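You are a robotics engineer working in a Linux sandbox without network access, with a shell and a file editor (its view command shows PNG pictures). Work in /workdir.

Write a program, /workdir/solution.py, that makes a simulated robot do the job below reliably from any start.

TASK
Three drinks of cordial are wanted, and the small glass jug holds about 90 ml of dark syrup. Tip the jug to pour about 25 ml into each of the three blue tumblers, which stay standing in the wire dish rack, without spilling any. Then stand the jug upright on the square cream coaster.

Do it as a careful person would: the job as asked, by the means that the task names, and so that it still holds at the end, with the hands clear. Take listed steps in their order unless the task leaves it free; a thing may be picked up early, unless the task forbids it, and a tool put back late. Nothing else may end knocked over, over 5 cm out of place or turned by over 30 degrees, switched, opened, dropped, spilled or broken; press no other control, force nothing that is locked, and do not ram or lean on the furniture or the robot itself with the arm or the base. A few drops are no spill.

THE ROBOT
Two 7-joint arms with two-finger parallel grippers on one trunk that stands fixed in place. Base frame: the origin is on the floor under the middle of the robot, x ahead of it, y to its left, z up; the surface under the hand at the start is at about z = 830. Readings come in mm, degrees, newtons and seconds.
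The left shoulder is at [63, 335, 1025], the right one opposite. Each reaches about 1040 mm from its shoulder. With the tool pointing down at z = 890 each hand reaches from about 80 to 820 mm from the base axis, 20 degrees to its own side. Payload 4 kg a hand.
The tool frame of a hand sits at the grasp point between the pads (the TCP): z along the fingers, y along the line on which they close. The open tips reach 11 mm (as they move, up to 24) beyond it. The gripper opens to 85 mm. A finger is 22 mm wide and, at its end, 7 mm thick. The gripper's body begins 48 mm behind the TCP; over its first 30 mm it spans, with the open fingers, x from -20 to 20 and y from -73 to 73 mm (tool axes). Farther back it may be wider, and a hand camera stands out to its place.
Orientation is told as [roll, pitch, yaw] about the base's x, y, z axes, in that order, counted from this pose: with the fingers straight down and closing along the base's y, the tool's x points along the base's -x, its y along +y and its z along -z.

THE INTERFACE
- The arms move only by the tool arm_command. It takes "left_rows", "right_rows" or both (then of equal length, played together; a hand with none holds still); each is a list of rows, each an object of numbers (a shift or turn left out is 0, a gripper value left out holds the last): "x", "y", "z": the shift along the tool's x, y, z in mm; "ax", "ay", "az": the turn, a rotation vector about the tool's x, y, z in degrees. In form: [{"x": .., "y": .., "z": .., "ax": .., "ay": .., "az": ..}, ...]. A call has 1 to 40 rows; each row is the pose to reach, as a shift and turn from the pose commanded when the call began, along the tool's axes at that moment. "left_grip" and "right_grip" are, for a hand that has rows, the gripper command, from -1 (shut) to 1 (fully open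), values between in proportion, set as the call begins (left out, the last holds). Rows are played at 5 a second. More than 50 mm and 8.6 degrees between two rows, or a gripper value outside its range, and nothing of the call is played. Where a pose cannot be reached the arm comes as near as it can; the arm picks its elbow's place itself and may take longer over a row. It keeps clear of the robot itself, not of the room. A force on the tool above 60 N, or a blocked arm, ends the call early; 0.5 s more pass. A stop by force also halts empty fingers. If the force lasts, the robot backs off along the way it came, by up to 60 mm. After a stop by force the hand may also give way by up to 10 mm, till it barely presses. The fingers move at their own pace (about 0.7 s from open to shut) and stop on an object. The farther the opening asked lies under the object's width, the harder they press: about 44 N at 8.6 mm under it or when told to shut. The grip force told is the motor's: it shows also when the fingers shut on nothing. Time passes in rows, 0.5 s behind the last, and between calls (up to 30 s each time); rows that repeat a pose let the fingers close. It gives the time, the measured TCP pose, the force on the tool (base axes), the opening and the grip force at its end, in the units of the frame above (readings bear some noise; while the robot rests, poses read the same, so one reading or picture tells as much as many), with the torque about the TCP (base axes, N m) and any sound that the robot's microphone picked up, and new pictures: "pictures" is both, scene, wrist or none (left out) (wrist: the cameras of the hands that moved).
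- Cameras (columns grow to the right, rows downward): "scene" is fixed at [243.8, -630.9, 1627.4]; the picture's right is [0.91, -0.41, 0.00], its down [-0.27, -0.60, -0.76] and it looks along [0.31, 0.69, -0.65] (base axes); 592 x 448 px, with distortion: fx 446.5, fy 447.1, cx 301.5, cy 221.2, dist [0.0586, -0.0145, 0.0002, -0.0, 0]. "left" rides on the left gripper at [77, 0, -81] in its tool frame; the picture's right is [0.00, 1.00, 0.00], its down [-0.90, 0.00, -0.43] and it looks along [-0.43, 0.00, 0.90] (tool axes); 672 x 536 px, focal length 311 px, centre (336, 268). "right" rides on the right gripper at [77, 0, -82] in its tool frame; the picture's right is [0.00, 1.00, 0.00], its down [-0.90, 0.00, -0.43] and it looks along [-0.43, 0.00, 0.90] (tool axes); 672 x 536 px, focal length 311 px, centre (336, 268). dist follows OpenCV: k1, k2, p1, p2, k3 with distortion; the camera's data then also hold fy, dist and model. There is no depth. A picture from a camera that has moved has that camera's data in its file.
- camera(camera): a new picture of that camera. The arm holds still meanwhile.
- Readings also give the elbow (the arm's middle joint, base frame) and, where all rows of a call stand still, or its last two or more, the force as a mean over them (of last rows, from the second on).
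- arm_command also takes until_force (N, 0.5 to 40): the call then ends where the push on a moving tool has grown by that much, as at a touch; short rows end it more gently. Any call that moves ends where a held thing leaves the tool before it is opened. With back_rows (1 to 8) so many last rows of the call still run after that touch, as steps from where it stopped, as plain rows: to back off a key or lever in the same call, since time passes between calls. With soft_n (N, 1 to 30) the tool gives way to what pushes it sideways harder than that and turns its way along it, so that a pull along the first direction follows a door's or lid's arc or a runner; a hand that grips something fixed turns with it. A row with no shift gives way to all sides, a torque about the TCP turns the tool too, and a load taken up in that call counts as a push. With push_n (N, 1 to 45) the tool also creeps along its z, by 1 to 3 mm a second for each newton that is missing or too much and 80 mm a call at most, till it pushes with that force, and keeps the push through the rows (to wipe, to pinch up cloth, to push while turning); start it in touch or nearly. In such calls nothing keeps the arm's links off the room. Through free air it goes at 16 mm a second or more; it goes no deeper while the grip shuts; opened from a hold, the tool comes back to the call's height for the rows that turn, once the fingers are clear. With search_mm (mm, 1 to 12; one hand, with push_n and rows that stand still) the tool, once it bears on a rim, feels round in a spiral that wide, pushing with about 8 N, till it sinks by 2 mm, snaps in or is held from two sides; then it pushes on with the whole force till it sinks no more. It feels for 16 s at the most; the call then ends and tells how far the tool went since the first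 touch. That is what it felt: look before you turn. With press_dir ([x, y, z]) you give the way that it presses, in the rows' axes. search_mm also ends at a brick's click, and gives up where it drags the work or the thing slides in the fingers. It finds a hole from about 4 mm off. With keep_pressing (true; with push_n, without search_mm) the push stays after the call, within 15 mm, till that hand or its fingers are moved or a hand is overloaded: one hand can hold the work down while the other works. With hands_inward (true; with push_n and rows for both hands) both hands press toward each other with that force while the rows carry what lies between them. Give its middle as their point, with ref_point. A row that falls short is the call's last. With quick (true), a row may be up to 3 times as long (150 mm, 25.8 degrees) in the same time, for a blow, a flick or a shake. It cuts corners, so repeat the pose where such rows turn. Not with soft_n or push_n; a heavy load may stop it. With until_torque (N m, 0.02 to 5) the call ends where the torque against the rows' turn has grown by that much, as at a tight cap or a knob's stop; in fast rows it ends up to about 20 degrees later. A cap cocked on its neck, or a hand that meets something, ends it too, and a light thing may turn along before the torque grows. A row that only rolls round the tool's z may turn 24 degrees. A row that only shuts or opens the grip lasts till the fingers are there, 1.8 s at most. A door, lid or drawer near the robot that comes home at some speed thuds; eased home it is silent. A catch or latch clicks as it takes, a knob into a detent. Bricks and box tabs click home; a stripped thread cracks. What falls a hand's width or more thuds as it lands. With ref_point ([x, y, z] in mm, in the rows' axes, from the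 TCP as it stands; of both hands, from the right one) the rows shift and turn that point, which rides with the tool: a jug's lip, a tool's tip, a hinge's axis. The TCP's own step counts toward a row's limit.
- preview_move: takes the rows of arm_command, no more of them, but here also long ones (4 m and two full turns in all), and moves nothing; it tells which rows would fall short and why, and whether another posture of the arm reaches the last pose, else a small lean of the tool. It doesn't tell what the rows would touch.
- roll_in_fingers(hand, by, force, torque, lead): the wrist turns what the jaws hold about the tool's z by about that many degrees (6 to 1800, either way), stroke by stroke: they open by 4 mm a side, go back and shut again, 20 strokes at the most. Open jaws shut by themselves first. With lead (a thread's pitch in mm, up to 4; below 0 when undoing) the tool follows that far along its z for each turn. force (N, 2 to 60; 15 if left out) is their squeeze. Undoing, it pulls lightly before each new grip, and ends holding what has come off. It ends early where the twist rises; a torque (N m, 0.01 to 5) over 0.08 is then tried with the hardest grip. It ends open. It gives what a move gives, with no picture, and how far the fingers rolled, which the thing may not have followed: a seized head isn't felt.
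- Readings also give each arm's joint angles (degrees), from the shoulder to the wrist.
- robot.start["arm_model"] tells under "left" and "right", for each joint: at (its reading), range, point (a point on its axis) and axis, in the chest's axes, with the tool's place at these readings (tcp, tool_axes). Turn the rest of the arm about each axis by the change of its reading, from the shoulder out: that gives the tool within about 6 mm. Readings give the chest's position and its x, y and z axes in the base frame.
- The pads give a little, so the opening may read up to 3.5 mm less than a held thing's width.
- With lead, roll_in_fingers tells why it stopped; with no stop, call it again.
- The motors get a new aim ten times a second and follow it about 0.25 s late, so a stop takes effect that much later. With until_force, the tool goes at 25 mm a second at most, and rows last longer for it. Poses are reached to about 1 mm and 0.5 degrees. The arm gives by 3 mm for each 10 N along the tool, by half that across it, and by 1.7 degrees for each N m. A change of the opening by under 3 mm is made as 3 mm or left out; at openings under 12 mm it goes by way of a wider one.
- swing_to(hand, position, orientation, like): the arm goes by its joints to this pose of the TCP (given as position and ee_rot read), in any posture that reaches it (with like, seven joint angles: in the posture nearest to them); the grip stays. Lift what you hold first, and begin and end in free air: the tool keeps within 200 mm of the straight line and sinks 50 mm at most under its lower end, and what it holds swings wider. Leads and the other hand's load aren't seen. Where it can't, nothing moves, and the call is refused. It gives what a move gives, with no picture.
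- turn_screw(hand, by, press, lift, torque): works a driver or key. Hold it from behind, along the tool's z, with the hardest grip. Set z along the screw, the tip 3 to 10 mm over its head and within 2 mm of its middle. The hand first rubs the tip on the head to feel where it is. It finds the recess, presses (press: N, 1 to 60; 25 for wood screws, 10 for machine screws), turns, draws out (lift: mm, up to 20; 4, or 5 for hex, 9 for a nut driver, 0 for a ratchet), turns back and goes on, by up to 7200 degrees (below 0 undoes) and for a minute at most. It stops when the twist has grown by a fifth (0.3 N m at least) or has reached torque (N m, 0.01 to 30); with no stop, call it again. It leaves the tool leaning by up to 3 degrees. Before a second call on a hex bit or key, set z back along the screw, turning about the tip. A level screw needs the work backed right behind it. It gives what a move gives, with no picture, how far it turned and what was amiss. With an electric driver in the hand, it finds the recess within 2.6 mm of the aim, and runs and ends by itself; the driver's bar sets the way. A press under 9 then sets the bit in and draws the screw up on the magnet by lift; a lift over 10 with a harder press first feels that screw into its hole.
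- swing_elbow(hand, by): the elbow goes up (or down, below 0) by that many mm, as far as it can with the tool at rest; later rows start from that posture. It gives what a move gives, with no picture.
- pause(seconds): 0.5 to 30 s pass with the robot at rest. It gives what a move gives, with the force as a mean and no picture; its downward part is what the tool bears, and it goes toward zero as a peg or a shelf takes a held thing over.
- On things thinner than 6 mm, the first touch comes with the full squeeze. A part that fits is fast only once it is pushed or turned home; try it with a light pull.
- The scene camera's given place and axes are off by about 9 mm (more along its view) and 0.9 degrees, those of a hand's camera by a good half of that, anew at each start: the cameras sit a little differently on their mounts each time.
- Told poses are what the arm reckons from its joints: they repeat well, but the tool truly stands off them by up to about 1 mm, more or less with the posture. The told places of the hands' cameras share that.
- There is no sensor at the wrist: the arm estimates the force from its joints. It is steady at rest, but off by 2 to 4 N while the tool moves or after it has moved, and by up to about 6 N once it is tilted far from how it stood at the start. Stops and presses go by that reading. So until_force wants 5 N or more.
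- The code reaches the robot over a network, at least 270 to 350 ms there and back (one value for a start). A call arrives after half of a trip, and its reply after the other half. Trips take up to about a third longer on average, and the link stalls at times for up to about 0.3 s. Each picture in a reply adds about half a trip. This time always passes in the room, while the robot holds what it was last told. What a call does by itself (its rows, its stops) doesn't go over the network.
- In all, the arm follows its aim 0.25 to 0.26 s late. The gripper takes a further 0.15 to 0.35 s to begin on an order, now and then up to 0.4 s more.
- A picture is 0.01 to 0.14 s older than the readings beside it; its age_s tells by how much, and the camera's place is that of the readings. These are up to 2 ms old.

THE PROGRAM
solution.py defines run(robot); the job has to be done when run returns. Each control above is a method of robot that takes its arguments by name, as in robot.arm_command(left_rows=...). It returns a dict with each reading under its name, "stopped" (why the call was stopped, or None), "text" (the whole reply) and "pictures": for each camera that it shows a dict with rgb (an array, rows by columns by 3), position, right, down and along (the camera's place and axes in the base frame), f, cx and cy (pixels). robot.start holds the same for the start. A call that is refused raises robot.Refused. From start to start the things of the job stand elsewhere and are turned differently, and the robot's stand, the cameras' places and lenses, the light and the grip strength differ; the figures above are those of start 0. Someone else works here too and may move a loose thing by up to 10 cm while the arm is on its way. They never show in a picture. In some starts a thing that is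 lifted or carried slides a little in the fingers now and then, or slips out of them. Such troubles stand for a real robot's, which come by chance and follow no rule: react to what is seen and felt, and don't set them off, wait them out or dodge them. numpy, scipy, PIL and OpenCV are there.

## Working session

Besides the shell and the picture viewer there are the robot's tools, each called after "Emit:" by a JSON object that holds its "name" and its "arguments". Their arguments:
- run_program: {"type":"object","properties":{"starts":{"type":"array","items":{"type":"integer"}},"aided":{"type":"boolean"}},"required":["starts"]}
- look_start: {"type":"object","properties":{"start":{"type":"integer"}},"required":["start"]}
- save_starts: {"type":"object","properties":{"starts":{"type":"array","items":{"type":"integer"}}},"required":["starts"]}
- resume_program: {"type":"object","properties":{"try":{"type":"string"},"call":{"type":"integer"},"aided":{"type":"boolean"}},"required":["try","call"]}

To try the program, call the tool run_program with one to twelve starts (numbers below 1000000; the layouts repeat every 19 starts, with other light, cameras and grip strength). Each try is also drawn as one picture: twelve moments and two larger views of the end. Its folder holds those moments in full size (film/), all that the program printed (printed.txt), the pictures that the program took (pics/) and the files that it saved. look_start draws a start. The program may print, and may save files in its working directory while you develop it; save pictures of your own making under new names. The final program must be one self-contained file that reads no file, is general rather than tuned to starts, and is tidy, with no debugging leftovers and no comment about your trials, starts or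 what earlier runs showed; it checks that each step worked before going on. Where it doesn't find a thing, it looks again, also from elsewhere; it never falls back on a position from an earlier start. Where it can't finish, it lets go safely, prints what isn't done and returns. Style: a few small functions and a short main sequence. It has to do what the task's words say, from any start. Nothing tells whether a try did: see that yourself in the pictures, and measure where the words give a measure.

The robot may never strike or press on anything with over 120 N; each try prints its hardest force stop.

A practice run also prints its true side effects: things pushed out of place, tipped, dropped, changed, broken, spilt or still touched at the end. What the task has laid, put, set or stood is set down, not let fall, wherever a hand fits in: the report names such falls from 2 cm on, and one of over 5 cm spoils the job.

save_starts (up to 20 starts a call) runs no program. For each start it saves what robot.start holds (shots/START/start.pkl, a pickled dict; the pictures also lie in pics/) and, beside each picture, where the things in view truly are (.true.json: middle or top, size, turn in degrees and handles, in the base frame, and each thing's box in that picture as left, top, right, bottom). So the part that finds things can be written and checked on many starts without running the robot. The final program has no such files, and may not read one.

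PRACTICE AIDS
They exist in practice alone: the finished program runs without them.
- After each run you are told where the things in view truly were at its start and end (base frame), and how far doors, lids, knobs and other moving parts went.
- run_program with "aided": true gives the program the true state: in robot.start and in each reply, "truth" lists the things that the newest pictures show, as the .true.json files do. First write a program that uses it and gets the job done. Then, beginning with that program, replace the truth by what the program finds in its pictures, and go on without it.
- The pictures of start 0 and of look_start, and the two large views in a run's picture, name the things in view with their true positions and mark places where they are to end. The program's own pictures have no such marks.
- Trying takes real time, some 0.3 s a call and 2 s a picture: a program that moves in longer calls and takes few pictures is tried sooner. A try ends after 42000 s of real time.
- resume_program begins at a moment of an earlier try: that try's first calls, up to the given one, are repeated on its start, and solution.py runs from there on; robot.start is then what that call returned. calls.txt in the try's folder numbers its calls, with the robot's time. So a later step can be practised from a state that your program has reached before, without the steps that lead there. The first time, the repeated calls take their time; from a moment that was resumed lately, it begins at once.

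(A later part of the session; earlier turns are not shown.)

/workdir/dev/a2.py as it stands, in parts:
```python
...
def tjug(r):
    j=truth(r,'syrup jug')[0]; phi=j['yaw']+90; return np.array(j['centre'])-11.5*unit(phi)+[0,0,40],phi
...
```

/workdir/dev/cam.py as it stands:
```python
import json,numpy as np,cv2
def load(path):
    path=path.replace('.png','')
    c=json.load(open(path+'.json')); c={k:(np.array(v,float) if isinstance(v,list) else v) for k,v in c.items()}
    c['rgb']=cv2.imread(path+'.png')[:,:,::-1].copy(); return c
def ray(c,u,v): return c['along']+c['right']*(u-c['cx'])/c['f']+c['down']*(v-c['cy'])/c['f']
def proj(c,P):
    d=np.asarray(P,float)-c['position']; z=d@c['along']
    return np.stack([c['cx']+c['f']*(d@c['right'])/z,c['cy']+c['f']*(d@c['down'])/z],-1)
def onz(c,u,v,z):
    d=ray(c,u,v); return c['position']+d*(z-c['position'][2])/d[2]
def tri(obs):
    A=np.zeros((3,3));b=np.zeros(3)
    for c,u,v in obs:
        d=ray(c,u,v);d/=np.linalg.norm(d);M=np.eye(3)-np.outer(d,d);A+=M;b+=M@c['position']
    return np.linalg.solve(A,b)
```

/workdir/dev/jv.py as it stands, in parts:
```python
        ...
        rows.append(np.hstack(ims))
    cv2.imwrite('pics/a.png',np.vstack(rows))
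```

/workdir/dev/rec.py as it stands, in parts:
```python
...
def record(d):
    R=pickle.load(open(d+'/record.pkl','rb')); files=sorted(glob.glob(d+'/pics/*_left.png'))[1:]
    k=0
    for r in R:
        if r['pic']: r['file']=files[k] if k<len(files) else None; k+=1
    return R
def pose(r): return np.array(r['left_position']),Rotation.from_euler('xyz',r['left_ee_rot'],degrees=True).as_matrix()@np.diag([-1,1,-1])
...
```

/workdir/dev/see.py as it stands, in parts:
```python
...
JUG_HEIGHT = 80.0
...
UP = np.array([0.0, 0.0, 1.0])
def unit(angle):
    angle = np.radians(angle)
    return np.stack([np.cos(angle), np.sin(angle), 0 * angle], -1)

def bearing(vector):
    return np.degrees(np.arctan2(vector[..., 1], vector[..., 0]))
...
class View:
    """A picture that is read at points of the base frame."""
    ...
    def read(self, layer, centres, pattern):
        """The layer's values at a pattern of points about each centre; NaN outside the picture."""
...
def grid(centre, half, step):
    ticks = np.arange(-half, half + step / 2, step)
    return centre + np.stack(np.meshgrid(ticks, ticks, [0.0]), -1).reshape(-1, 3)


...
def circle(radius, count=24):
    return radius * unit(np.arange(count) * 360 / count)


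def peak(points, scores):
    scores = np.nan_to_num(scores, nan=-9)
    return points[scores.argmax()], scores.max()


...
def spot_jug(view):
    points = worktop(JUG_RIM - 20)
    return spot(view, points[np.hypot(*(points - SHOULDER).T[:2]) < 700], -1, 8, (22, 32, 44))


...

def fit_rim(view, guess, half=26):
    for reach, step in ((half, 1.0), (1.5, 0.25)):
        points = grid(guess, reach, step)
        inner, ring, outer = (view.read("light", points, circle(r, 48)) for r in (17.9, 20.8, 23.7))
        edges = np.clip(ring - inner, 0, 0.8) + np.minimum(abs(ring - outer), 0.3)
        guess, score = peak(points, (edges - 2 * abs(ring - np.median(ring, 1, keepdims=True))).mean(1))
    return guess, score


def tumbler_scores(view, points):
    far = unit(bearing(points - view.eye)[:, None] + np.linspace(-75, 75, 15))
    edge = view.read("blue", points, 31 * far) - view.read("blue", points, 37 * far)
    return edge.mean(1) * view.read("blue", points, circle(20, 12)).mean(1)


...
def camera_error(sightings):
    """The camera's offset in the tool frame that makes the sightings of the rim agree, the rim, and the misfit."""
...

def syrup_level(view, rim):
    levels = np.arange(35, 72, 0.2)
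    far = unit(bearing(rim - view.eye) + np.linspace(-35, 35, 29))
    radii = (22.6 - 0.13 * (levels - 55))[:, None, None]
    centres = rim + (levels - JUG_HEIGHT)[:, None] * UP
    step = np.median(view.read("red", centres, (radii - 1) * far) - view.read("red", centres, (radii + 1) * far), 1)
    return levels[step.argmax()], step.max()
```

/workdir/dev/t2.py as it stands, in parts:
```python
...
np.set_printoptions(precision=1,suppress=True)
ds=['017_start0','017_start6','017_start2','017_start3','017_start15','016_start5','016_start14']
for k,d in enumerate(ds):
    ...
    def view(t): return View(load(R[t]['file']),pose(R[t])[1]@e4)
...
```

```bash
cd /workdir; python - <<'E'
import re
s=open('dev/see.py').read()
a=s.index('def fit_rim'); b=s.index('def tumbler_scores')
s=s[:a]+'''def fit_rim(view, guess, half=26):
    """The middle of the jug's rim, a grey ring, at the height of the guess."""
    best = guess
    for reach, step, depths in ((half, 1.0, np.arange(-12, 13, 4)), (1.5, 0.25, np.arange(-3, 4, 1))):
        ray = (best - view.eye) / (best - view.eye)[2]
        points = np.vstack([grid(best + depth * ray, reach, step) for depth in depths])
        inner, ring, outer = (view.read("light", points, circle(r, 36)) for r in (18.2, 20.8, 23.4))
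        edges = np.clip(ring - inner, 0, 0.8) + np.minimum(abs(ring - outer), 0.3)
        best, score = peak(points, (edges - 2 * abs(ring - np.median(ring, 1, keepdims=True))).mean(1))
    fit_rim.dz = best[2]-guess[2]
    return view.eye + (best - view.eye) * (guess - view.eye)[2] / (best - view.eye)[2], score


'''+s[b:]
open('dev/see.py','w').write(s)
E
cat > dev/t3.py <<'E'
import sys,json,time; sys.path.insert(0,'dev')
from cam import load,proj; from see import *; from rec import record,pose; from jv import tjug
np.set_printoptions(precision=1,suppress=True)
items=[]
for d in ['017_start0','017_start6','017_start2','017_start3','017_start15','016_start5','016_start14']:
    R={r['tag']:r for r in record('runs/'+d) if r['pic']}; items.append((d,R['hover']['file'],tjug(R['hover'])[0]))
for n in range(8):
    items.append(('008_%d'%n,f'runs/008_start{n}/pics/002_left',tjug({'truth':json.load(open(f'shots/{n}/pics/000_right.true.json'))['things']})[0]))
ims=[]
for d,f,j in items:
    v=View(load(f)); t=time.time(); p,sc=fit_rim(v,j); L,q=syrup_level(v,p); print(d,(p-j)[:2],'dz',fit_rim.dz,'%.2f level %.1f %.2f'%(sc,L,q),(v.eye-p),'%.1f'%(time.time()-t))
    b=bearing(p-v.eye); S=6; g=np.arange(-30,30,1/S); X,Y=np.meshgrid(g,g)
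    P=p+X[...,None]*unit(b+90)+Y[...,None]*unit(b); uv=proj(v.picture,P).astype(np.float32)
    im=cv2.remap(v.picture['rgb'][:,:,::-1].copy(),uv[...,0],uv[...,1],cv2.INTER_CUBIC); im=(255*(im/255.)**.5).astype(np.uint8)
    def dot(Q,col):
        Q=v.eye+(Q-v.eye)*(p[2]-v.eye[2])/(Q-v.eye)[:,2:]
        for q in Q: cv2.circle(im,(int(((q-p)@unit(b+90)+30)*S),int(((q-p)@unit(b)+30)*S)),1,col,-1)
    k=(v.eye-p)[2]/((v.eye-p)[2]-fit_rim.dz)
    dot(p+circle(19.3*k),(0,255,0)); dot(p+circle(22.3*k),(0,255,0)); dot(p+(L-80)*UP+(22.6-.13*(L-55))*unit(b+np.linspace(-40,40,9)),(255,255,0))
    cv2.putText(im,d,(3,15),0,.5,(0,0,255)); ims.append(im)
cv2.imwrite('pics/a.png',np.vstack([np.hstack(ims[i:i+5]) for i in range(0,15,5)]))
E
python dev/t3.py
```

```text
017_start0 [-4.3 -7.3] dz 8.0 0.60 level 53.6 0.27 [ 72.2  44.5 112. ] 0.2
017_start6 [-1.   0.5] dz 1.0 0.66 level 50.0 0.44 [-76.1  -2.3 111.4] 0.2
017_start2 [-6.   3.6] dz -6.0 0.65 level 50.0 0.33 [-67.4  19.9 111.7] 0.1
017_start3 [ 6.2 -0.8] dz 4.0 0.53 level 50.0 0.43 [-82.1 -13.1 111.8] 0.1
017_start15 [7.5 2.7] dz 1.0 0.75 level 52.4 0.26 [ 37.3  59.4 112. ] 0.2
016_start5 [-1.7 -5.1] dz -3.0 0.64 level 53.6 0.18 [ 79.4   6.  111.6] 0.1
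016_start14 [ 2.2 -4. ] dz 8.0 0.53 level 50.6 0.25 [-71.   40.6 111.4] 0.1
008_0 [-4.  -7.2] dz 8.0 0.63 level 54.6 0.28 [ 70.8  44.  116.1] 0.1
008_1 [ 3.4 -5.1] dz -6.0 0.64 level 49.6 0.41 [-40.1 -63.2 115.3] 0.1
008_2 [-4.6  3.4] dz -5.0 0.59 level 49.8 0.35 [-69.4  18.5 116.1] 0.1
008_3 [ 6.2 -0.8] dz 4.0 0.57 level 49.8 0.45 [-81.7 -12.8 116.2] 0.1
008_4 [ 6.5 -2.8] dz 5.0 0.52 level 52.6 0.41 [ 17.7 -71.  116.5] 0.1
008_5 [-2.9 -4.3] dz -3.0 0.69 level 51.4 0.24 [ 79.3   4.4 116.6] 0.1
008_6 [-0.5  0.7] dz 1.0 0.64 level 50.6 0.44 [-75.9  -3.4 116.3] 0.1
008_7 [-1.2 -3.6] dz -6.0 0.76 level 51.0 0.43 [  5.7 -73.9 115.5] 0.1
```

View /workdir/pics/a.png

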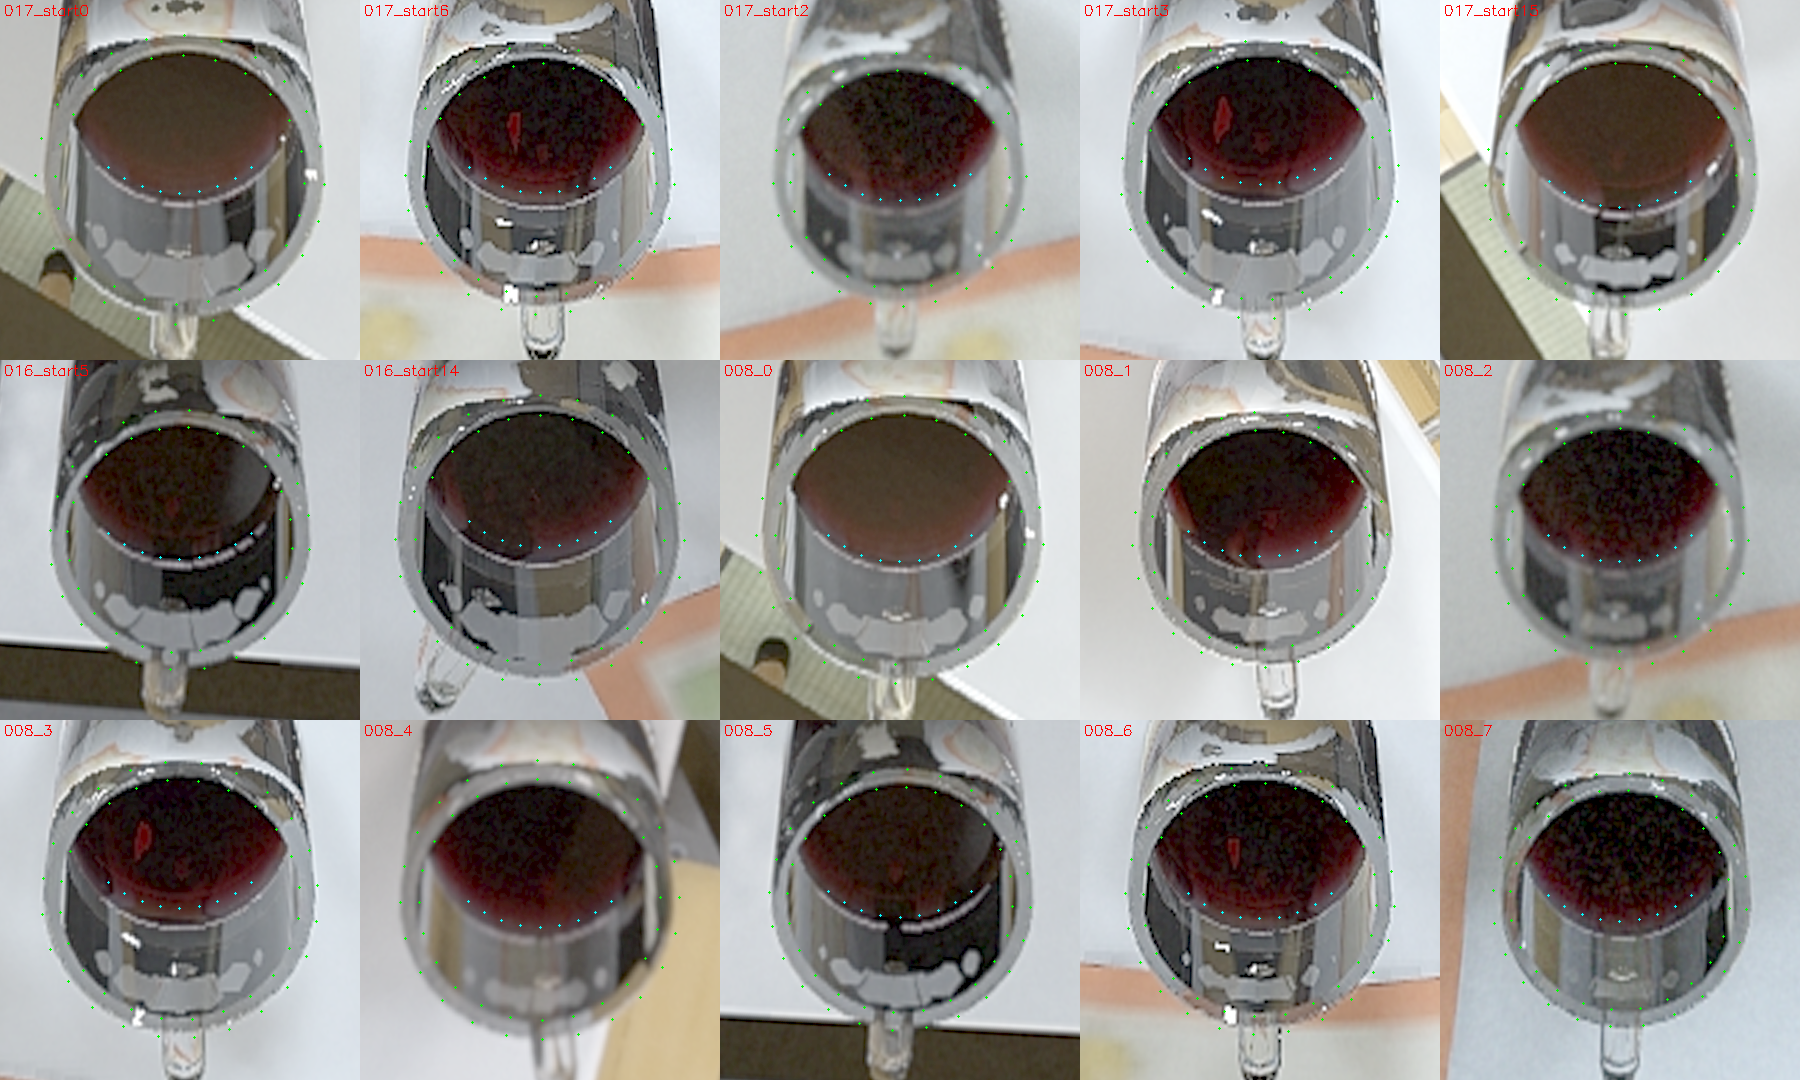

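```bash
cd /workdir; python - <<'E'
s=open('dev/see.py').read()
a=s.index('def fit_rim'); b=s.index('def tumbler_scores')
s=s[:a]+'''RIN,ROUT=19.3,22.3
def rim_scores(view, points, band):
    inside, inner, outer, outside = (view.read("light", points, circle(r, 36))
                                     for r in (RIN - band, RIN + band, ROUT - band, ROUT + band))
    edges = np.clip(inner - inside, 0, 0.8) + np.minimum(abs(outer - outside), 0.3)
    ring = (inner + outer) / 2
    return (edges - 1.2 * band * abs(ring - np.median(ring, 1, keepdims=True))).mean(1)


def fit_rim(view, guess, half=26):
    """The middle of the jug's rim, a grey ring, at the height of the guess."""
    best = guess
    for reach, step, depths, band in ((half, 1.0, np.arange(-12, 13, 4), 1.2), (1.6, 0.2, np.arange(-5, 5.1, 0.5), 0.45)):
        ray = (best - view.eye) / (best - view.eye)[2]
        points = np.vstack([grid(best + depth * ray, reach, step) for depth in depths])
        best, score = peak(points, rim_scores(view, points, band))
    fit_rim.dz = best[2]-guess[2]
    return view.eye + (best - view.eye) * (guess - view.eye)[2] / (best - view.eye)[2], rim_scores(view, best[None], 1.2)[0]


'''+s[b:]
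a=s.index('def syrup_level')
s=s[:a]+'''def syrup_level(view, rim):
    levels = np.arange(40, 70, 0.2)
    far = unit(bearing(rim - view.eye) + np.linspace(-35, 35, 29))
    radii = (22.6 - 0.13 * (levels - 55))[:, None, None]
    centres = rim + (levels - JUG_HEIGHT)[:, None] * UP
    step = np.median(view.read("light", centres, (radii + 0.5) * far) - view.read("light", centres, (radii - 0.5) * far), 1)
    return levels[step.argmax()], step.max()
'''
open('dev/see.py','w').write(s)
E
python dev/t3.py
cat > dev/t4.py <<'E'
import sys,json,time; sys.path.insert(0,'dev')
from cam import load; from see import *; from rec import record,pose; from jv import tjug
np.set_printoptions(precision=1,suppress=True)
ds=['017_start0','017_start6','017_start2','017_start3','017_start15','016_start5','016_start14']
for k,d in enumerate(ds):
    R={r['tag']:r for r in record('runs/'+d) if r['pic']}
    S=[];s=''
    for t in ('orbit0','orbit1','orbit2','hover'):
        v=View(load(R[t]['file'])); j,phi=tjug(R[t]); g,sg=spot_jug(v); p,sc=fit_rim(v,g+20*UP); S.append((v,pose(R[t])[1],p)); s+=' dz %.1f sc %.2f L %.1f/%.2f |'%(fit_rim.dz,sc,*syrup_level(v,p))
    e,c,m=camera_error(S[:3]); e4,c4,m4=camera_error(S)
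    print(d,s); print('   e',e,'c',(c-j)[:2],'%.2f'%m,'| e4',e4,(c4-j)[:2],'%.2f'%m4)
    V=[View(v.picture,F@e4) for v,F,_ in S]
    rims=[fit_rim(v,c4,4) for v in V]
    print('   level',' '.join('%.1f/%.2f'%syrup_level(v,r[0]) for v,r in zip(V,rims)))
E
python dev/t4.py
```

```text
017_start0 [-3.  -7.1] dz 6.0 0.53 level 57.4 0.68 [ 71.   44.3 112. ] 0.3
017_start6 [-2.   0.2] dz 0.0 0.57 level 55.8 0.69 [-75.1  -2.  111.4] 0.2
017_start2 [-6.7  3.5] dz -6.5 0.55 level 53.0 0.50 [-66.7  20.1 111.7] 0.2
017_start3 [ 5.4 -1. ] dz 3.0 0.55 level 56.8 0.72 [-81.3 -12.9 111.8] 0.2
017_start15 [8.2 3.2] dz 0.5 0.69 level 55.4 0.78 [ 36.6  59.  112. ] 0.3
016_start5 [-1.1 -5. ] dz -2.0 0.50 level 54.8 1.18 [ 78.8   5.9 111.6] 0.2
016_start14 [ 1.5 -3.9] dz 7.0 0.55 level 56.6 0.83 [-70.4  40.5 111.4] 0.2
008_0 [-3.  -7.1] dz 7.0 0.59 level 57.4 0.65 [ 69.8  43.8 116.1] 0.2
008_1 [ 2.3 -5.2] dz -5.5 0.61 level 54.8 0.71 [-39.1 -63.  115.3] 0.2
008_2 [-5.4  3.4] dz -6.5 0.55 level 53.6 0.48 [-68.6  18.5 116.1] 0.2
008_3 [ 5.4 -1. ] dz 3.5 0.57 level 56.6 0.78 [-80.9 -12.6 116.2] 0.2
008_4 [ 7.2 -2.7] dz 3.5 0.50 level 55.4 0.59 [ 16.9 -71.2 116.5] 0.2
008_5 [-2.3 -4.6] dz -1.0 0.56 level 54.4 1.12 [ 78.7   4.7 116.6] 0.2
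008_6 [-1.4  0.6] dz 0.0 0.58 level 56.2 0.65 [-75.   -3.3 116.3] 0.2
008_7 [-1.9 -3.7] dz -6.5 0.68 level 55.4 0.66 [  6.4 -73.8 115.5] 0.2
017_start0  dz -3.5 sc 0.77 L 69.8/1.08 | dz 3.5 sc 0.51 L 58.8/0.54 | dz 6.0 sc 0.50 L 58.0/0.59 | dz 6.0 sc 0.54 L 57.4/0.68 |
   e [ 1.1 -2.9  4.9] c [-0.5 -1. ] 0.57 | e4 [ 0.6 -3.1  6.6] [-0.1 -1. ] 0.58
   level 65.4/1.06 56.6/0.55 56.8/0.61 56.8/0.73
017_start6  dz -9.0 sc 0.88 L 64.8/1.38 | dz 0.0 sc 0.70 L 56.8/0.61 | dz -0.5 sc 0.43 L 56.2/0.79 | dz 0.0 sc 0.56 L 56.0/0.68 |
   e [-2.3 -0.6  3.1] c [-1.1  0. ] 0.35 | e4 [-2.  -0.4  1.8] [-1.3 -0.1] 0.48
   level 62.4/1.38 56.4/0.61 55.6/0.74 55.8/0.68
017_start2  dz -12.0 sc 0.79 L 42.4/1.22 | dz -6.0 sc 0.69 L 52.2/0.55 | dz -6.5 sc 0.41 L 53.6/0.43 | dz -6.5 sc 0.55 L 53.0/0.49 |
   e [-3.6 -1.  -2.5] c [-1.5  0.4] 0.17 | e4 [-3.5 -1.1 -3.3] [-1.6  0.5] 0.39
   level 48.8/1.26 54.2/0.53 53.6/0.42 53.4/0.49
017_start3  dz -8.0 sc 0.66 L 65.8/1.34 | dz -9.5 sc 0.41 L 68.8/0.49 | dz 8.0 sc 0.38 L 54.0/0.55 | dz 3.5 sc 0.55 L 56.6/0.72 |
   e [0.8 1.6 8.8] c [-1.6 -2.2] 3.04 | e4 [0.5 1.2 9.1] [-1.5 -1.7] 3.10
   level 51.2/1.29 69.8/0.55 53.4/0.53 56.0/0.74
017_start15  dz -4.0 sc 0.75 L 67.0/1.46 | dz 2.0 sc 0.60 L 56.0/0.65 | dz 2.5 sc 0.38 L 55.0/0.44 | dz 0.5 sc 0.71 L 55.2/0.78 |
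   e [-7.8 -4.6  0.9] c [-0.3  0.1] 0.23 | e4 [-8.  -4.7  1.3] [-0.1  0.2] 0.28
   level 64.2/1.43 55.6/0.66 54.4/0.44 55.0/0.78
016_start5  dz -1.0 sc 0.84 L 51.4/0.61 | dz -1.0 sc 0.67 L 47.2/0.75 | dz -3.5 sc 0.69 L 52.6/0.88 | dz -2.5 sc 0.56 L 54.4/1.17 |
   e [ 3.8 -4.3  0.9] c [1.4 0.3] 0.13 | e4 [ 4.2 -4.6 -2. ] [1.5 0.1] 0.54
   level 53.6/0.62 50.0/0.71 53.4/0.87 54.8/1.18
016_start14  dz -1.0 sc 0.51 L 69.6/1.08 | dz 7.5 sc 0.52 L 60.6/0.94 | dz 5.0 sc 0.60 L 61.0/1.02 | dz 7.0 sc 0.54 L 56.4/0.83 |
   e [-0.5  2.9  0.4] c [-1.8  1.4] 0.43 | e4 [-1.9  2.8  9.4] [-1.7  1.3] 0.48
   level 50.2/1.02 45.8/0.94 53.2/1.03 56.0/0.89
```

```bash
cd /workdir; python - <<'E'
s=open('dev/see.py').read()
s=s.replace("RIN,ROUT=19.3,22.3","RIN,ROUT=19.3,22.3\nP=dict(ci=0.8,co=0.3,u=1.2)").replace("np.clip(inner - inside, 0, 0.8) + np.minimum(abs(outer - outside), 0.3)","np.minimum(abs(inner - inside), P['ci']) + np.minimum(abs(outer - outside), P['co'])").replace("1.2 * band * abs","P['u'] * band * abs")
open('dev/see.py','w').write(s)
E
cat > dev/t5.py <<'E'
import sys,json,time; sys.path.insert(0,'dev')
from cam import load; from see import *; from rec import record,pose; from jv import tjug
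from multiprocessing import Pool
np.set_printoptions(precision=1,suppress=True,linewidth=200)
ds=['017_start0','017_start6','017_start2','017_start3','017_start15','016_start5','016_start14']
def one(a):
    d,p=a; P.update(p)
    R={r['tag']:r for r in record('runs/'+d) if r['pic']}
    S=[];dz=[];sc=[]
    for t in ('orbit0','orbit1','orbit2','hover'):
        v=View(load(R[t]['file'])); j,phi=tjug(R[t]); q,s=fit_rim(v,j+[4,-5,0]); S.append((v,pose(R[t])[1],q)); dz.append(fit_rim.dz); sc.append(s)
    e4,c4,m4=camera_error(S); x=''
    for t in ('rise','check'):
        v=View(load(R[t]['file']),pose(R[t])[1]@e4); k=tjug(R[t])[0]; q,s=fit_rim(v,k+[4,-5,0]); x+=' %s %.0f %d'%((q-k)[:2],fit_rim.dz,s*100)
    return '%-12s dz %-22s sc %s ez %4.1f c %s m %.2f |%s'%(d,np.array(dz),(np.array(sc)*100).astype(int),e4[2],(c4-j)[:2],m4,x)
if __name__=='__main__':
  with Pool(4) as pool:
    for p in eval(sys.argv[1]):
        print(p); print('\n'.join(pool.map(one,[(d,p) for d in ds])))
E
nproc; python dev/t5.py "[dict(ci=.3,co=.3,u=1.2),dict(ci=.2,co=.3,u=.6),dict(ci=.3,co=.5,u=.6),dict(ci=.2,co=.2,u=.3)]"
```

```text
2
{'ci': 0.3, 'co': 0.3, 'u': 1.2}
017_start0   dz [6.  6.5 6.  5.5]      sc [46 39 30 30] ez  5.9 c [ 0.3 -0.7] m 0.37 | [-1.3 -1.9] 3 27 [-1.2 -2.3] 0 21
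017_start6   dz [-0.5  0.5 -0.5 -0.5]  sc [44 31 16 22] ez -0.5 c [-1.2 -0.1] m 0.10 | [-0.2 -0.6] 5 26 [ 0.3 -0.5] -0 1
017_start2   dz [-5. -5. -5. -6.]      sc [40 32 21 31] ez -5.2 c [-1.5  0.6] m 0.50 | [-0.3 -0.9] 2 17 [-1.4 -1.1] -1 -1
017_start3   dz [-4.  -8.5  3.   3.5]  sc [11  6 -1 27] ez  7.1 c [-1.2 -1.8] m 2.86 | [0.6 0.6] -4 7 [0.5 1.4] -4 20
017_start15  dz [0.  2.5 2.5 2. ]      sc [39 29 19 29] ez  0.7 c [-0.2  0.4] m 0.26 | [-1.1 -1. ] 6 24 [-0.8 -0.9] 2 12
016_start5   dz [-1.  -1.  -1.5 -3. ]  sc [34 23 14 26] ez -2.1 c [1.5 0.1] m 0.59 | [-0.  -1.6] 6 41 [-2.7 -5. ] -13 20
016_start14  dz [5.5 7.5 6.  6. ]      sc [30 27 32 23] ez  7.4 c [-1.3  1. ] m 0.29 | [-1.8  0.8] 7 7 [-1.1  0.1] -3 11
{'ci': 0.2, 'co': 0.3, 'u': 0.6}
017_start0   dz [5.5 6.  6.  6. ]      sc [43 37 36 34] ez  5.9 c [ 0.4 -0.6] m 0.38 | [-0.9 -1.3] 0 21 [-1.2 -2.5] 0 32
017_start6   dz [-1.   0.  -0.5 -0.5]  sc [41 35 27 29] ez -0.3 c [-1.2 -0.1] m 0.08 | [ 0.7 -0.1] -1 23 [ 0.1 -0.3] -1 20
017_start2   dz [-5.5 -4.5 -5.5 -6.5]  sc [38 36 26 32] ez -5.1 c [-1.5  0.6] m 0.40 | [-0.7 -0.9] 0 26 [-1.4 -0.9] -1 18
017_start3   dz [-4.  -8.   3.   2.5]  sc [23 20 17 31] ez  7.2 c [-0.9 -1.7] m 2.75 | [0.8 0.6] -4 22 [0.9 1.6] -5 26
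017_start15  dz [0.  2.5 2.5 1.5]      sc [41 33 26 34] ez  1.2 c [-0.2  0.5] m 0.24 | [-1.3 -1. ] 4 27 [-0.6 -0.9] 2 26
016_start5   dz [-1.5 -1.  -1.5 -3. ]  sc [35 29 26 32] ez -2.1 c [1.4 0.1] m 0.59 | [-0.  -1.6] 7 39 [ 0.5 -0.5] 0 22
016_start14  dz [5.5 7.5 6.  6. ]      sc [34 33 34 29] ez  7.4 c [-1.3  1. ] m 0.29 | [-1.7 -0.7] -0 29 [-1.1  0.1] -3 24
{'ci': 0.3, 'co': 0.5, 'u': 0.6}
017_start0   dz [5.  8.5 6.  5.5]      sc [71 49 57 55] ez  4.6 c [-0.1 -0.9] m 0.65 | [-0.9 -1.1] 2 40 [-1.4 -2.5] 1 58
017_start6   dz [-1.5 -0.5 -0.5 -1. ]  sc [69 59 51 52] ez -0.2 c [-1.2 -0.1] m 0.05 | [ 1.  -0.2] -2 43 [ 0.4 -0.8] -2 46
017_start2   dz [-6.  -4.5 -4.5 -6.5]  sc [65 60 53 52] ez -5.4 c [-1.4  0.5] m 0.75 | [-0.7 -0.1] -1 43 [-1.4 -1.1] -1 40
017_start3   dz [ 1.5 -8.5  4.   2. ]  sc [56 39 38 54] ez  5.4 c [-0.8 -1.9] m 3.23 | [ 0.3 -0.3] -0 52 [0.4 0.6] -3 50
017_start15  dz [1.  2.5 3.  1.5]      sc [63 58 51 60] ez  0.8 c [-0.2  0.5] m 0.30 | [-0.7 -0.6] 4 43 [-0.5 -0.9] 2 51
016_start5   dz [-2. -2. -3. -3.]      sc [60 53 54 56] ez -2.0 c [ 1.5 -0. ] m 0.45 | [-0.  -1.6] 6 59 [ 0.3 -0.5] 0 46
016_start14  dz [5.5 6.5 6.  5.5]      sc [60 57 57 50] ez  7.4 c [-1.3  0.9] m 0.20 | [0. 1.] -2 36 [-1.1  0.3] -3 48
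{'ci': 0.2, 'co': 0.2, 'u': 0.3}
017_start0   dz [6.  7.  6.5 6. ]      sc [36 32 31 31] ez  5.2 c [ 0.2 -0.8] m 0.29 | [-1.1 -1.3] 3 25 [-1.2 -2.5] 0 30
017_start6   dz [-1.   0.5 -0.5 -1. ]  sc [36 32 27 29] ez -0.1 c [-1.  -0.1] m 0.05 | [-0.4 -0.8] 5 27 [ 0.3 -0.5] -1 23
017_start2   dz [-4.5 -5.  -5.  -5.5]  sc [34 32 29 31] ez -5.5 c [-1.6  0.6] m 0.46 | [-0.9 -0.7] 3 29 [-1.5 -1.1] -1 22
017_start3   dz [-3.5 -7.5  4.   3.5]  sc [26 26 23 29] ez  8.4 c [-0.7 -1.9] m 4.27 | [1.  1.2] -5 26 [1.2 2.2] -5 31
017_start15  dz [0.  3.5 3.  2.5]      sc [34 31 28 31] ez  1.1 c [-0.2  0.5] m 0.23 | [-0.7 -0.6] 3 25 [-0.5 -0.9] 2 27
016_start5   dz [-1.  -0.5 -4.  -2. ]  sc [32 30 30 29] ez -1.7 c [1.5 0.1] m 0.49 | [-0.2 -1.8] 6 34 [ 0.5 -0.5] 0 24
016_start14  dz [5.5 7.5 7.5 6. ]      sc [32 32 32 28] ez  7.6 c [-1.4  1. ] m 0.24 | [-1.1 -0.3] 4 31 [-1.3 -0.1] -3 27
```

```bash
cd /workdir; sed -i 's/P=dict(ci=0.8,co=0.3,u=1.2)/P=dict(ci=0.3,co=0.5,u=0.6)/' dev/see.py; cat > dev/t6.py <<'E'
import sys,json,time; sys.path.insert(0,'dev')
from cam import load,proj; from see import *; from rec import record,pose; from jv import tjug
R={r['tag']:r for r in record('runs/017_start3') if r['pic']}
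ims=[]
for t in ('orbit0','orbit1','orbit2'):
    v=View(load(R[t]['file'])); j=tjug(R[t])[0]; p,sc=fit_rim(v,j)
    S=9; g=np.arange(-33,33,1/S); X,Y=np.meshgrid(g,g)
    Pp=p+X[...,None]*unit(0)+Y[...,None]*unit(-90); uv=proj(v.picture,Pp).astype(np.float32)
    im=cv2.remap(v.picture['rgb'][:,:,::-1].copy(),uv[...,0],uv[...,1],cv2.INTER_CUBIC)
    k=(v.eye-p)[2]/((v.eye-p)[2]-fit_rim.dz)
    for q in np.vstack([circle(19.3*k,36),circle(22.3*k,36)]): cv2.circle(im,(int((q[0]+33)*S),int((-q[1]+33)*S)),2,(0,255,0),-1)
    ims.append(im)
cv2.imwrite('pics/a.png',np.hstack(ims))
E
python dev/t6.py
```

```text
(no output)
```

View /workdir/pics/a.png

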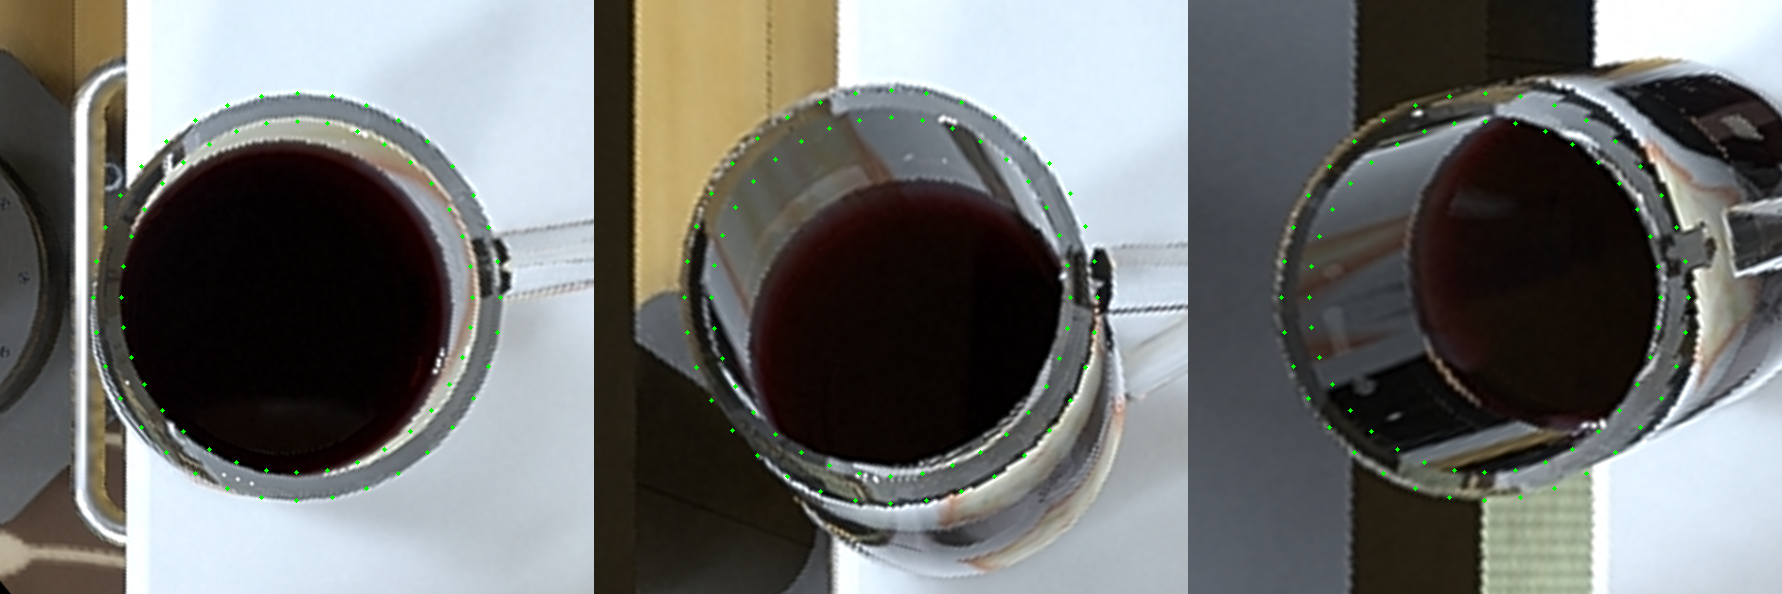

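```bash
cd /workdir; python - <<'E'
s=open('dev/see.py').read()
a=s.index('def rim_scores'); b=s.index('def tumbler_scores')
s=s[:a]+'''def rim_scores(view, points, band):
    inside, inner, outer, outside = (view.read("light", points, circle(r, 48))
                                     for r in (RIN - band, RIN + band, ROUT - band, ROUT + band))
    edges = np.minimum(abs(inner - inside), P['ci']) + np.minimum(abs(outer - outside), P['co'])
    return np.nan_to_num((edges - P['u'] * np.minimum(abs(outer - inner), P['cu'])).mean(1))


def fit_rim(view, guess, half=20):
    """The middle of the jug's rim, a grey ring, at the height of the guess."""
    ray, seeds = (guess - view.eye) / (guess - view.eye)[2], [guess]
    for reach, step, band in ((half, 1.0, 1.2), (0.9, 0.3, 0.6), (0.3, 0.1, 0.5)):
        points = np.vstack([grid(seed + 3 * step * k * ray, reach, step) for seed in seeds for k in range(-4, 5)])
        seeds = points[np.argsort(-rim_scores(view, points, band))[:P['n']]]
    best = seeds[0]
    fit_rim.dz = best[2]-guess[2]
    return view.eye + (best - view.eye) * (guess - view.eye)[2] / (best - view.eye)[2], rim_scores(view, best[None], 1.0)[0]


'''+s[b:]
s=s.replace("P=dict(ci=0.3,co=0.5,u=0.6)","P=dict(ci=0.3,co=0.5,u=0.6,cu=.5,n=20)")
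open('dev/see.py','w').write(s)
E
python dev/t5.py "[dict(ci=.3,co=.5,u=.6),dict(ci=.3,co=.5,u=0),dict(ci=.3,co=.3,u=1.)]"
```

```text
{'ci': 0.3, 'co': 0.5, 'u': 0.6}
017_start0   dz [5.7 6.  5.7 5.4]      sc [73 59 63 60] ez  6.3 c [ 0.5 -0.7] m 0.41 | [-1.4 -2.5] 6 45 [-1.  -2.3] -0 56
017_start6   dz [-0.9 -0.9 -1.2 -0.6]  sc [73 59 59 60] ez -0.6 c [-1.2 -0. ] m 0.28 | [2.2 0.6] -11 49 [ 0.1 -0.6] -0 53
017_start2   dz [ -5.4  -3.9  -4.8 -12.3] sc [70 60 58 50] ez -5.7 c [-1.4  0.9] m 0.84 | [ 0.1 -0.5] 1 57 [-1.2 -0.9] -1 61
017_start3   dz [2.4 4.5 2.4 2.1]      sc [66 53 56 61] ez  3.1 c [-1.5 -1.1] m 0.69 | [0.1 1.3] -9 48 [-0.7 -0.9] -1 53
017_start15  dz [ 2.4  3.  -1.8  2.1]  sc [69 65 50 60] ez  2.1 c [0.5 1. ] m 0.96 | [-1.  -0.9] 5 42 [-0.  -0.5] 1 56
016_start5   dz [-1.5 -1.8 -2.4 -3.3]  sc [67 63 63 63] ez -2.1 c [ 1.4 -0.1] m 0.52 | [-0.1  0.6] -2 50 [ 0.5 -0.1] -2 59
016_start14  dz [6.3 6.9 6.6 5.7]      sc [62 65 62 55] ez  6.9 c [-1.2  0.9] m 0.11 | [0.3 3. ] -8 49 [-0.9  0.3] 0 54
{'ci': 0.3, 'co': 0.5, 'u': 0}
017_start0   dz [  5.1 -14.7   6.    5.4] sc [77 66 68 67] ez 10.0 c [ 1.5 -1.6] m 4.06 | [-1.1 -0.1] -6 67 [-0.1 -0.3] -4 77
017_start6   dz [-1.5 -0.3 -0.9 -0.6]  sc [76 66 66 65] ez -0.7 c [-1.1 -0. ] m 0.08 | [-0.4 -0.5] 6 62 [ 0.4 -0.8] -1 71
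017_start2   dz [ -6.3  -4.5  -4.5 -12.3] sc [75 71 69 61] ez -5.7 c [-1.5  1. ] m 0.71 | [-0.5 -0.6] 2 70 [-1. -1.] -2 71
017_start3   dz [  1.2 -10.2   2.7   2.1] sc [73 68 63 68] ez  6.5 c [ 0. -2.] m 4.54 | [1.5 0.9] -5 68 [1.2 1.4] -4 70
017_start15  dz [1.2 3.  4.5 1.2]      sc [73 71 66 71] ez  1.5 c [0.1 0.8] m 0.27 | [-0.7  0.6] -4 67 [-0.4 -0.7] 1 75
016_start5   dz [-1.8 -1.8 -3.  -2.7]  sc [73 70 71 73] ez -2.1 c [ 1.4 -0. ] m 0.54 | [0.1 0.5] -2 66 [ 0.2 -0.5] 0 67
016_start14  dz [6.  6.6 6.  6. ]      sc [70 73 69 62] ez  7.4 c [-1.3  1. ] m 0.18 | [-0.6  0.5] -7 70 [-0.9  0.1] -1 77
{'ci': 0.3, 'co': 0.3, 'u': 1.0}
017_start0   dz [6.  6.3 6.  5.4]      sc [51 40 46 42] ez  6.2 c [ 0.5 -0.7] m 0.47 | [-2.  -2.8] 5 28 [-1.  -2.4] 0 23
017_start6   dz [-0.6 -0.6 -0.9 -0.3]  sc [51 40 42 40] ez -0.0 c [-1.1 -0. ] m 0.35 | [-1.  -2.7] -1 31 [ 0.8 -0.6] -3 33
017_start2   dz [ -5.1  -4.5  -5.4 -12. ] sc [50 46 40 32] ez -6.0 c [-1.5  0.8] m 0.75 | [ 0.2 -0.7] 2 36 [-1.3 -1.2] -1 37
017_start3   dz [2.7 3.9 2.4 2.4]      sc [42 36 39 40] ez  3.2 c [-1.7 -1.1] m 0.66 | [ -7.7 -12.3] -12 31 [-0.6 -0.4] -2 30
017_start15  dz [  3.    3.3   0.3 -11.4] sc [45 44 34 37] ez -3.4 c [-0.6  0.5] m 1.00 | [-0.5 -0.3] 14 26 [-0.9 -1.4] 7 28
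016_start5   dz [-1.5 -1.2 -2.4 -3.9]  sc [47 44 42 43] ez -2.1 c [ 1.5 -0.1] m 0.72 | [-1.4 -3.1] 0 34 [-1.9 -7.4] -17 32
016_start14  dz [6.6 7.5 6.3 5.4]      sc [42 45 42 34] ez  6.7 c [-1.2  0.9] m 0.11 | [0.4 3. ] -8 26 [-4.4 -4.1] -17 36
```

```bash
cd /workdir; cut -c1-420 runs/004_start0/printed.txt | head -30; cat runs/004_start0/calls.txt | cut -c1-250 | head -20; python - <<'E'
import pickle,numpy as np
for n in (0,8,18):
    s=pickle.load(open(f'/workdir/shots/{n}/start.pkl','rb')); print(n,s['left_joint angles'],s['right_joint angles'],s['left_position'],s['right_position'],s['left_elbow'],s['right_elbow'])
print(s.keys(), s['pictures']['left'].keys()); print([j['range'] for j in s['arm_model']['left']['joints']] if 'joints' in s['arm_model']['left'] else s['arm_model']['left'])
E
```

```text
right err 0.9 0.3 {'stopped': None, 'clock': 4.5, 'position': [420.3, -520.8, 1199.9], 'ee_rot': [-0.3, 0.0, -150.0], 'ft_force': [0.5, 0.1, 0.3], 'ft_torque': [0.05, -0.06, -0.06], 'opening': 85.3, 'finger_force': 0.0, 'joint angles': [-3.8, 15.3, 36.7, 62.5, -9.5, 105.2, 67.0], 'elbow': [174.1, -344.0, 1429.9], "right joints allow a turn about the tool's z of": [270.0, -110.0]}
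yaw 29.0
left err 1.4 0.2 {'stopped': None, 'clock': 8.1, 'position': [391.0, -209.1, 1051.0], 'ee_rot': [-0.1, -0.1, 29.2], 'ft_force': [-0.8, 1.5, 0.2], 'ft_torque': [-0.16, -0.03, 0.0], 'opening': 85.3, 'finger_force': 0.0, 'joint angles': [57.7, 50.8, -3.3, 26.6, 2.7, 102.6, 91.7], 'elbow': [239.1, 58.0, 1291.1], "left joints allow a turn about the tool's z of": [90.0, -280.0]}
left err 0.5 0.2 {'stopped': None, 'clock': 10.4, 'position': [390.4, -209.6, 939.7], 'ee_rot': [0.0, -0.2, 29.1], 'ft_force': [-0.3, 0.9, 0.7], 'ft_torque': [-0.06, -0.11, -0.02], 'opening': 85.3, 'finger_force': 0.1, 'joint angles': [56.9, 50.1, -4.3, 48.6, 3.5, 81.4, 90.7], 'elbow': [241.0, 62.9, 1294.9], "left joints allow a turn about the tool's z of": [90.0, -290.0]}
left err 0.7 0.2 {'stopped': None, 'clock': 12.5, 'position': [389.7, -209.5, 877.4], 'ee_rot': [0.0, -0.2, 29.1], 'ft_force': [-0.6, 0.6, 0.7], 'ft_torque': [0.01, -0.12, 0.18], 'opening': 85.3, 'finger_force': 0.0, 'joint angles': [57.2, 52.4, -3.1, 55.4, 2.8, 72.3, 90.9], 'elbow': [245.2, 53.0, 1282.1], "left joints allow a turn about the tool's z of": [100.0, -290.0]}
left err 0.2 0.2 {'stopped': None, 'clock': 15.5, 'position': [389.9, -209.4, 878.0], 'ee_rot': [-0.1, -0.2, 29.1], 'ft_force': [-0.4, 0.4, 0.7], 'mean force': [-0.46, 0.62, 0.9], 'ft_torque': [0.01, -0.14, 0.17], 'opening': 56.1, 'finger_force': 44.0, 'joint angles': [57.2, 52.3, -3.2, 55.4, 2.8, 72.3, 90.9], 'elbow': [245.2, 53.0, 1282.1], "left joints allow a turn about the tool's z of": [100.0, -290.0]}
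STOP clock: 17.4
left_position: [390.3, -209.5, 969.2]
left_ee_rot: [0.0, -0.1, 29.1]
left_ft_force: [-0.1, -0.4, 0.0]
left_ft_torque: [0.18, 0.06, 0.11]
left_opening: 45.2
left_finger_force: 0.2
left_joint angles: [57.1, 49.3, -3.9, 44.5, 3.1, 86.2, 91.0]
left_elbow: [238.0, 65.0, 1298.9]
right_position: [420.3, -520.4, 1200.1]
right_ee_rot: [-0.2, 0.0, -149.8]
right_ft_force: [1.8, -0.7, 0.7]
right_ft_torque: [0.14, 0.16, -0.11]
right_opening: 85.3
right_finger_force: 0.1
right_joint angles: [-3.7, 15.3, 36.6, 62.5, -9.4, 105.1, 67.1]
right_elbow: [174.1, -344.0, 1429.9]
left joints allow a turn about the tool's z of: [90.0, -290.0]
chest position: [0.0, 0.2, 1024.9]
chest axes: [[1.0, 0.0, 0.0], [0.0, 1.0, 0.0], [0.0, 0.0, 1.0]]
stopped in row 5 (left hand): the held thing left the tool; the commanded pose is now the measured one
left err 1.0 0.2 {'stopped': None, 'clock': 23.7, 'position': [642.2, 91.1, 1062.7], 'ee_rot': [0.2, 0.1, 157.0], 'ft_force': [-0.6, 0.3, 1.0], 'ft_torque': [-0.07, -0.25, 0.05], 'opening': 45.2, 'finger_force': 0.0, 'joint angles': [26.0, 50.4, 18.3, 25.3, -14.8, 105.1, 4.9], 'elbow': [354.9, 191.9, 1291.1], "left joints allow a turn about the tool's z of": [170.0, -180.0]}
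right err 1.7 0.3 {'stopped': None, 'clock': 26.7, 'position': [479.6, -330.1, 1101.7], 'ee_rot': [-0.2, 0.0, -149.8], 'ft_force': [0.1, 0.0, 0.8], 'ft_torque': [0.13, -0.25, -0.17], 'opening': 85.3, 'finger_force': 0.1, 'joint angles': [18.8, 15.1, 26.3, 79.8, -6.8, 86.8, 37.2], 'elbow': [168.1, -299.0, 1430.2], "right joints allow a turn about the tool's z of": [260.0, -140.0]}
right err 2.4 0.2 {'stopped': None, 'clock': 30.1, 'position': [661.1, -170.2, 992.1], 'ee_rot': [-0.2, 79.9, -132.0], 'ft_force': [-0.3, 0.6, 2.3], 'ft_torque': [-0.16, 0.33, -0.38], 'opening': 85.3, 'finger_force': 0.1, 'joint angles': [-3.5, 42.3, 8.9, 115.5, -117.6, 73.7, 156.8], 'elbow': [342.9, -353.0, 1334.9], "right joints allow a turn about the tool's z of": [360.0, -20.0]}
1 4.5 s arm_command
2 8.1 s arm_command
3 10.4 s arm_command
4 12.5 s arm_command
5 15.5 s arm_command
6 17.4 s arm_command
7 23.7 s arm_command
8 26.7 s arm_command
9 30.1 s arm_command
10 32.6 s arm_command
11 35.3 s arm_command
12 35.7 s camera
13 37.5 s arm_command
14 37.9 s camera
15 39.7 s arm_command
16 40.1 s camera
17 41.9 s arm_command
18 42.3 s camera
19 44.1 s arm_command
20 44.5 s camera
0 [29.8, 4.2, -2.8, 74.1, 0.2, 101.6, 147.5] [33.5, 7.3, -1.6, 70.7, 0.2, 102.0, 145.0] [345.2, 148.2, 1198.4] [355.3, -122.8, 1197.8] [89.0, 319.0, 1444.0] [108.0, -305.0, 1441.9]
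8 [126.8, -29.8, 69.1, 77.8, 29.8, 110.9, 131.0] [35.8, 14.8, -6.4, 57.3, 1.7, 107.9, 138.6] [377.3, 262.9, 1198.5] [369.6, -68.8, 1219.0] [189.9, 488.1, 1393.1] [149.9, -272.0, 1431.9]
18 [33.0, 12.8, -8.4, 64.1, 1.9, 103.2, 139.3] [-52.0, 17.9, -90.2, 74.8, 18.6, 104.4, 146.7] [367.5, 79.2, 1198.4] [377.5, -262.0, 1198.0] [140.0, 283.9, 1434.9] [127.0, -435.0, 1427.1]
dict_keys(['stopped', 'text', 'clock', 'left_position', 'left_ee_rot', 'left_ft_force', 'left_ft_torque', 'left_opening', 'left_finger_force', 'left_joint angles', 'left_elbow', 'right_position', 'right_ee_rot', 'right_ft_force', 'right_ft_torque', 'right_opening', 'right_finger_force', 'right_joint angles', 'right_elbow', 'chest position', 'chest axes', 'pictures', 'arm_model']) dict_keys(['position', 'right', 'down', 'along', 'f', 'cx', 'cy', 'age_s', 'rgb'])
{'at': [33.02, 12.77, -8.44, 64.06, 1.91, 103.24, 139.26], 'range': [[-175.0, 175.0], [-126.0, 126.0], [-175.0, 175.0], [2.0, 145.0], [-175.0, 175.0], [-117.0, 117.0], [-175.0, 175.0]], 'point': [[60.0, 330.0, -128.4], [62.9, 334.5, 0.0], [105.4, 314.5, 205.2], [140.2, 284.4, 410.6], [289.5, 147.0, 458.7], [367.4, 79.5, 483.1], [367.4, 79.3, 315.6]], 'axis': [[0.0, 0.0, -1.0], [0.5449, 0.8385, 0.0], [0.1854, -0.1205, 0.9753], [0.6591, 0.7514, -0.0324], [0.7365, -0.6361, 0.23], [0.6536, 0.7568, 0.0], [0.0007, -0.0006, -1.0]], 'slides': [False, False, False, False, False, False, False], 'tcp': [367.5, 79.2, 173.6], 'tool_axes': [[-1.0, 0.0014, -0.0007], [0.0014, 1.0, -0.0006], [0.0007, -0.0006, -1.0]]}
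```

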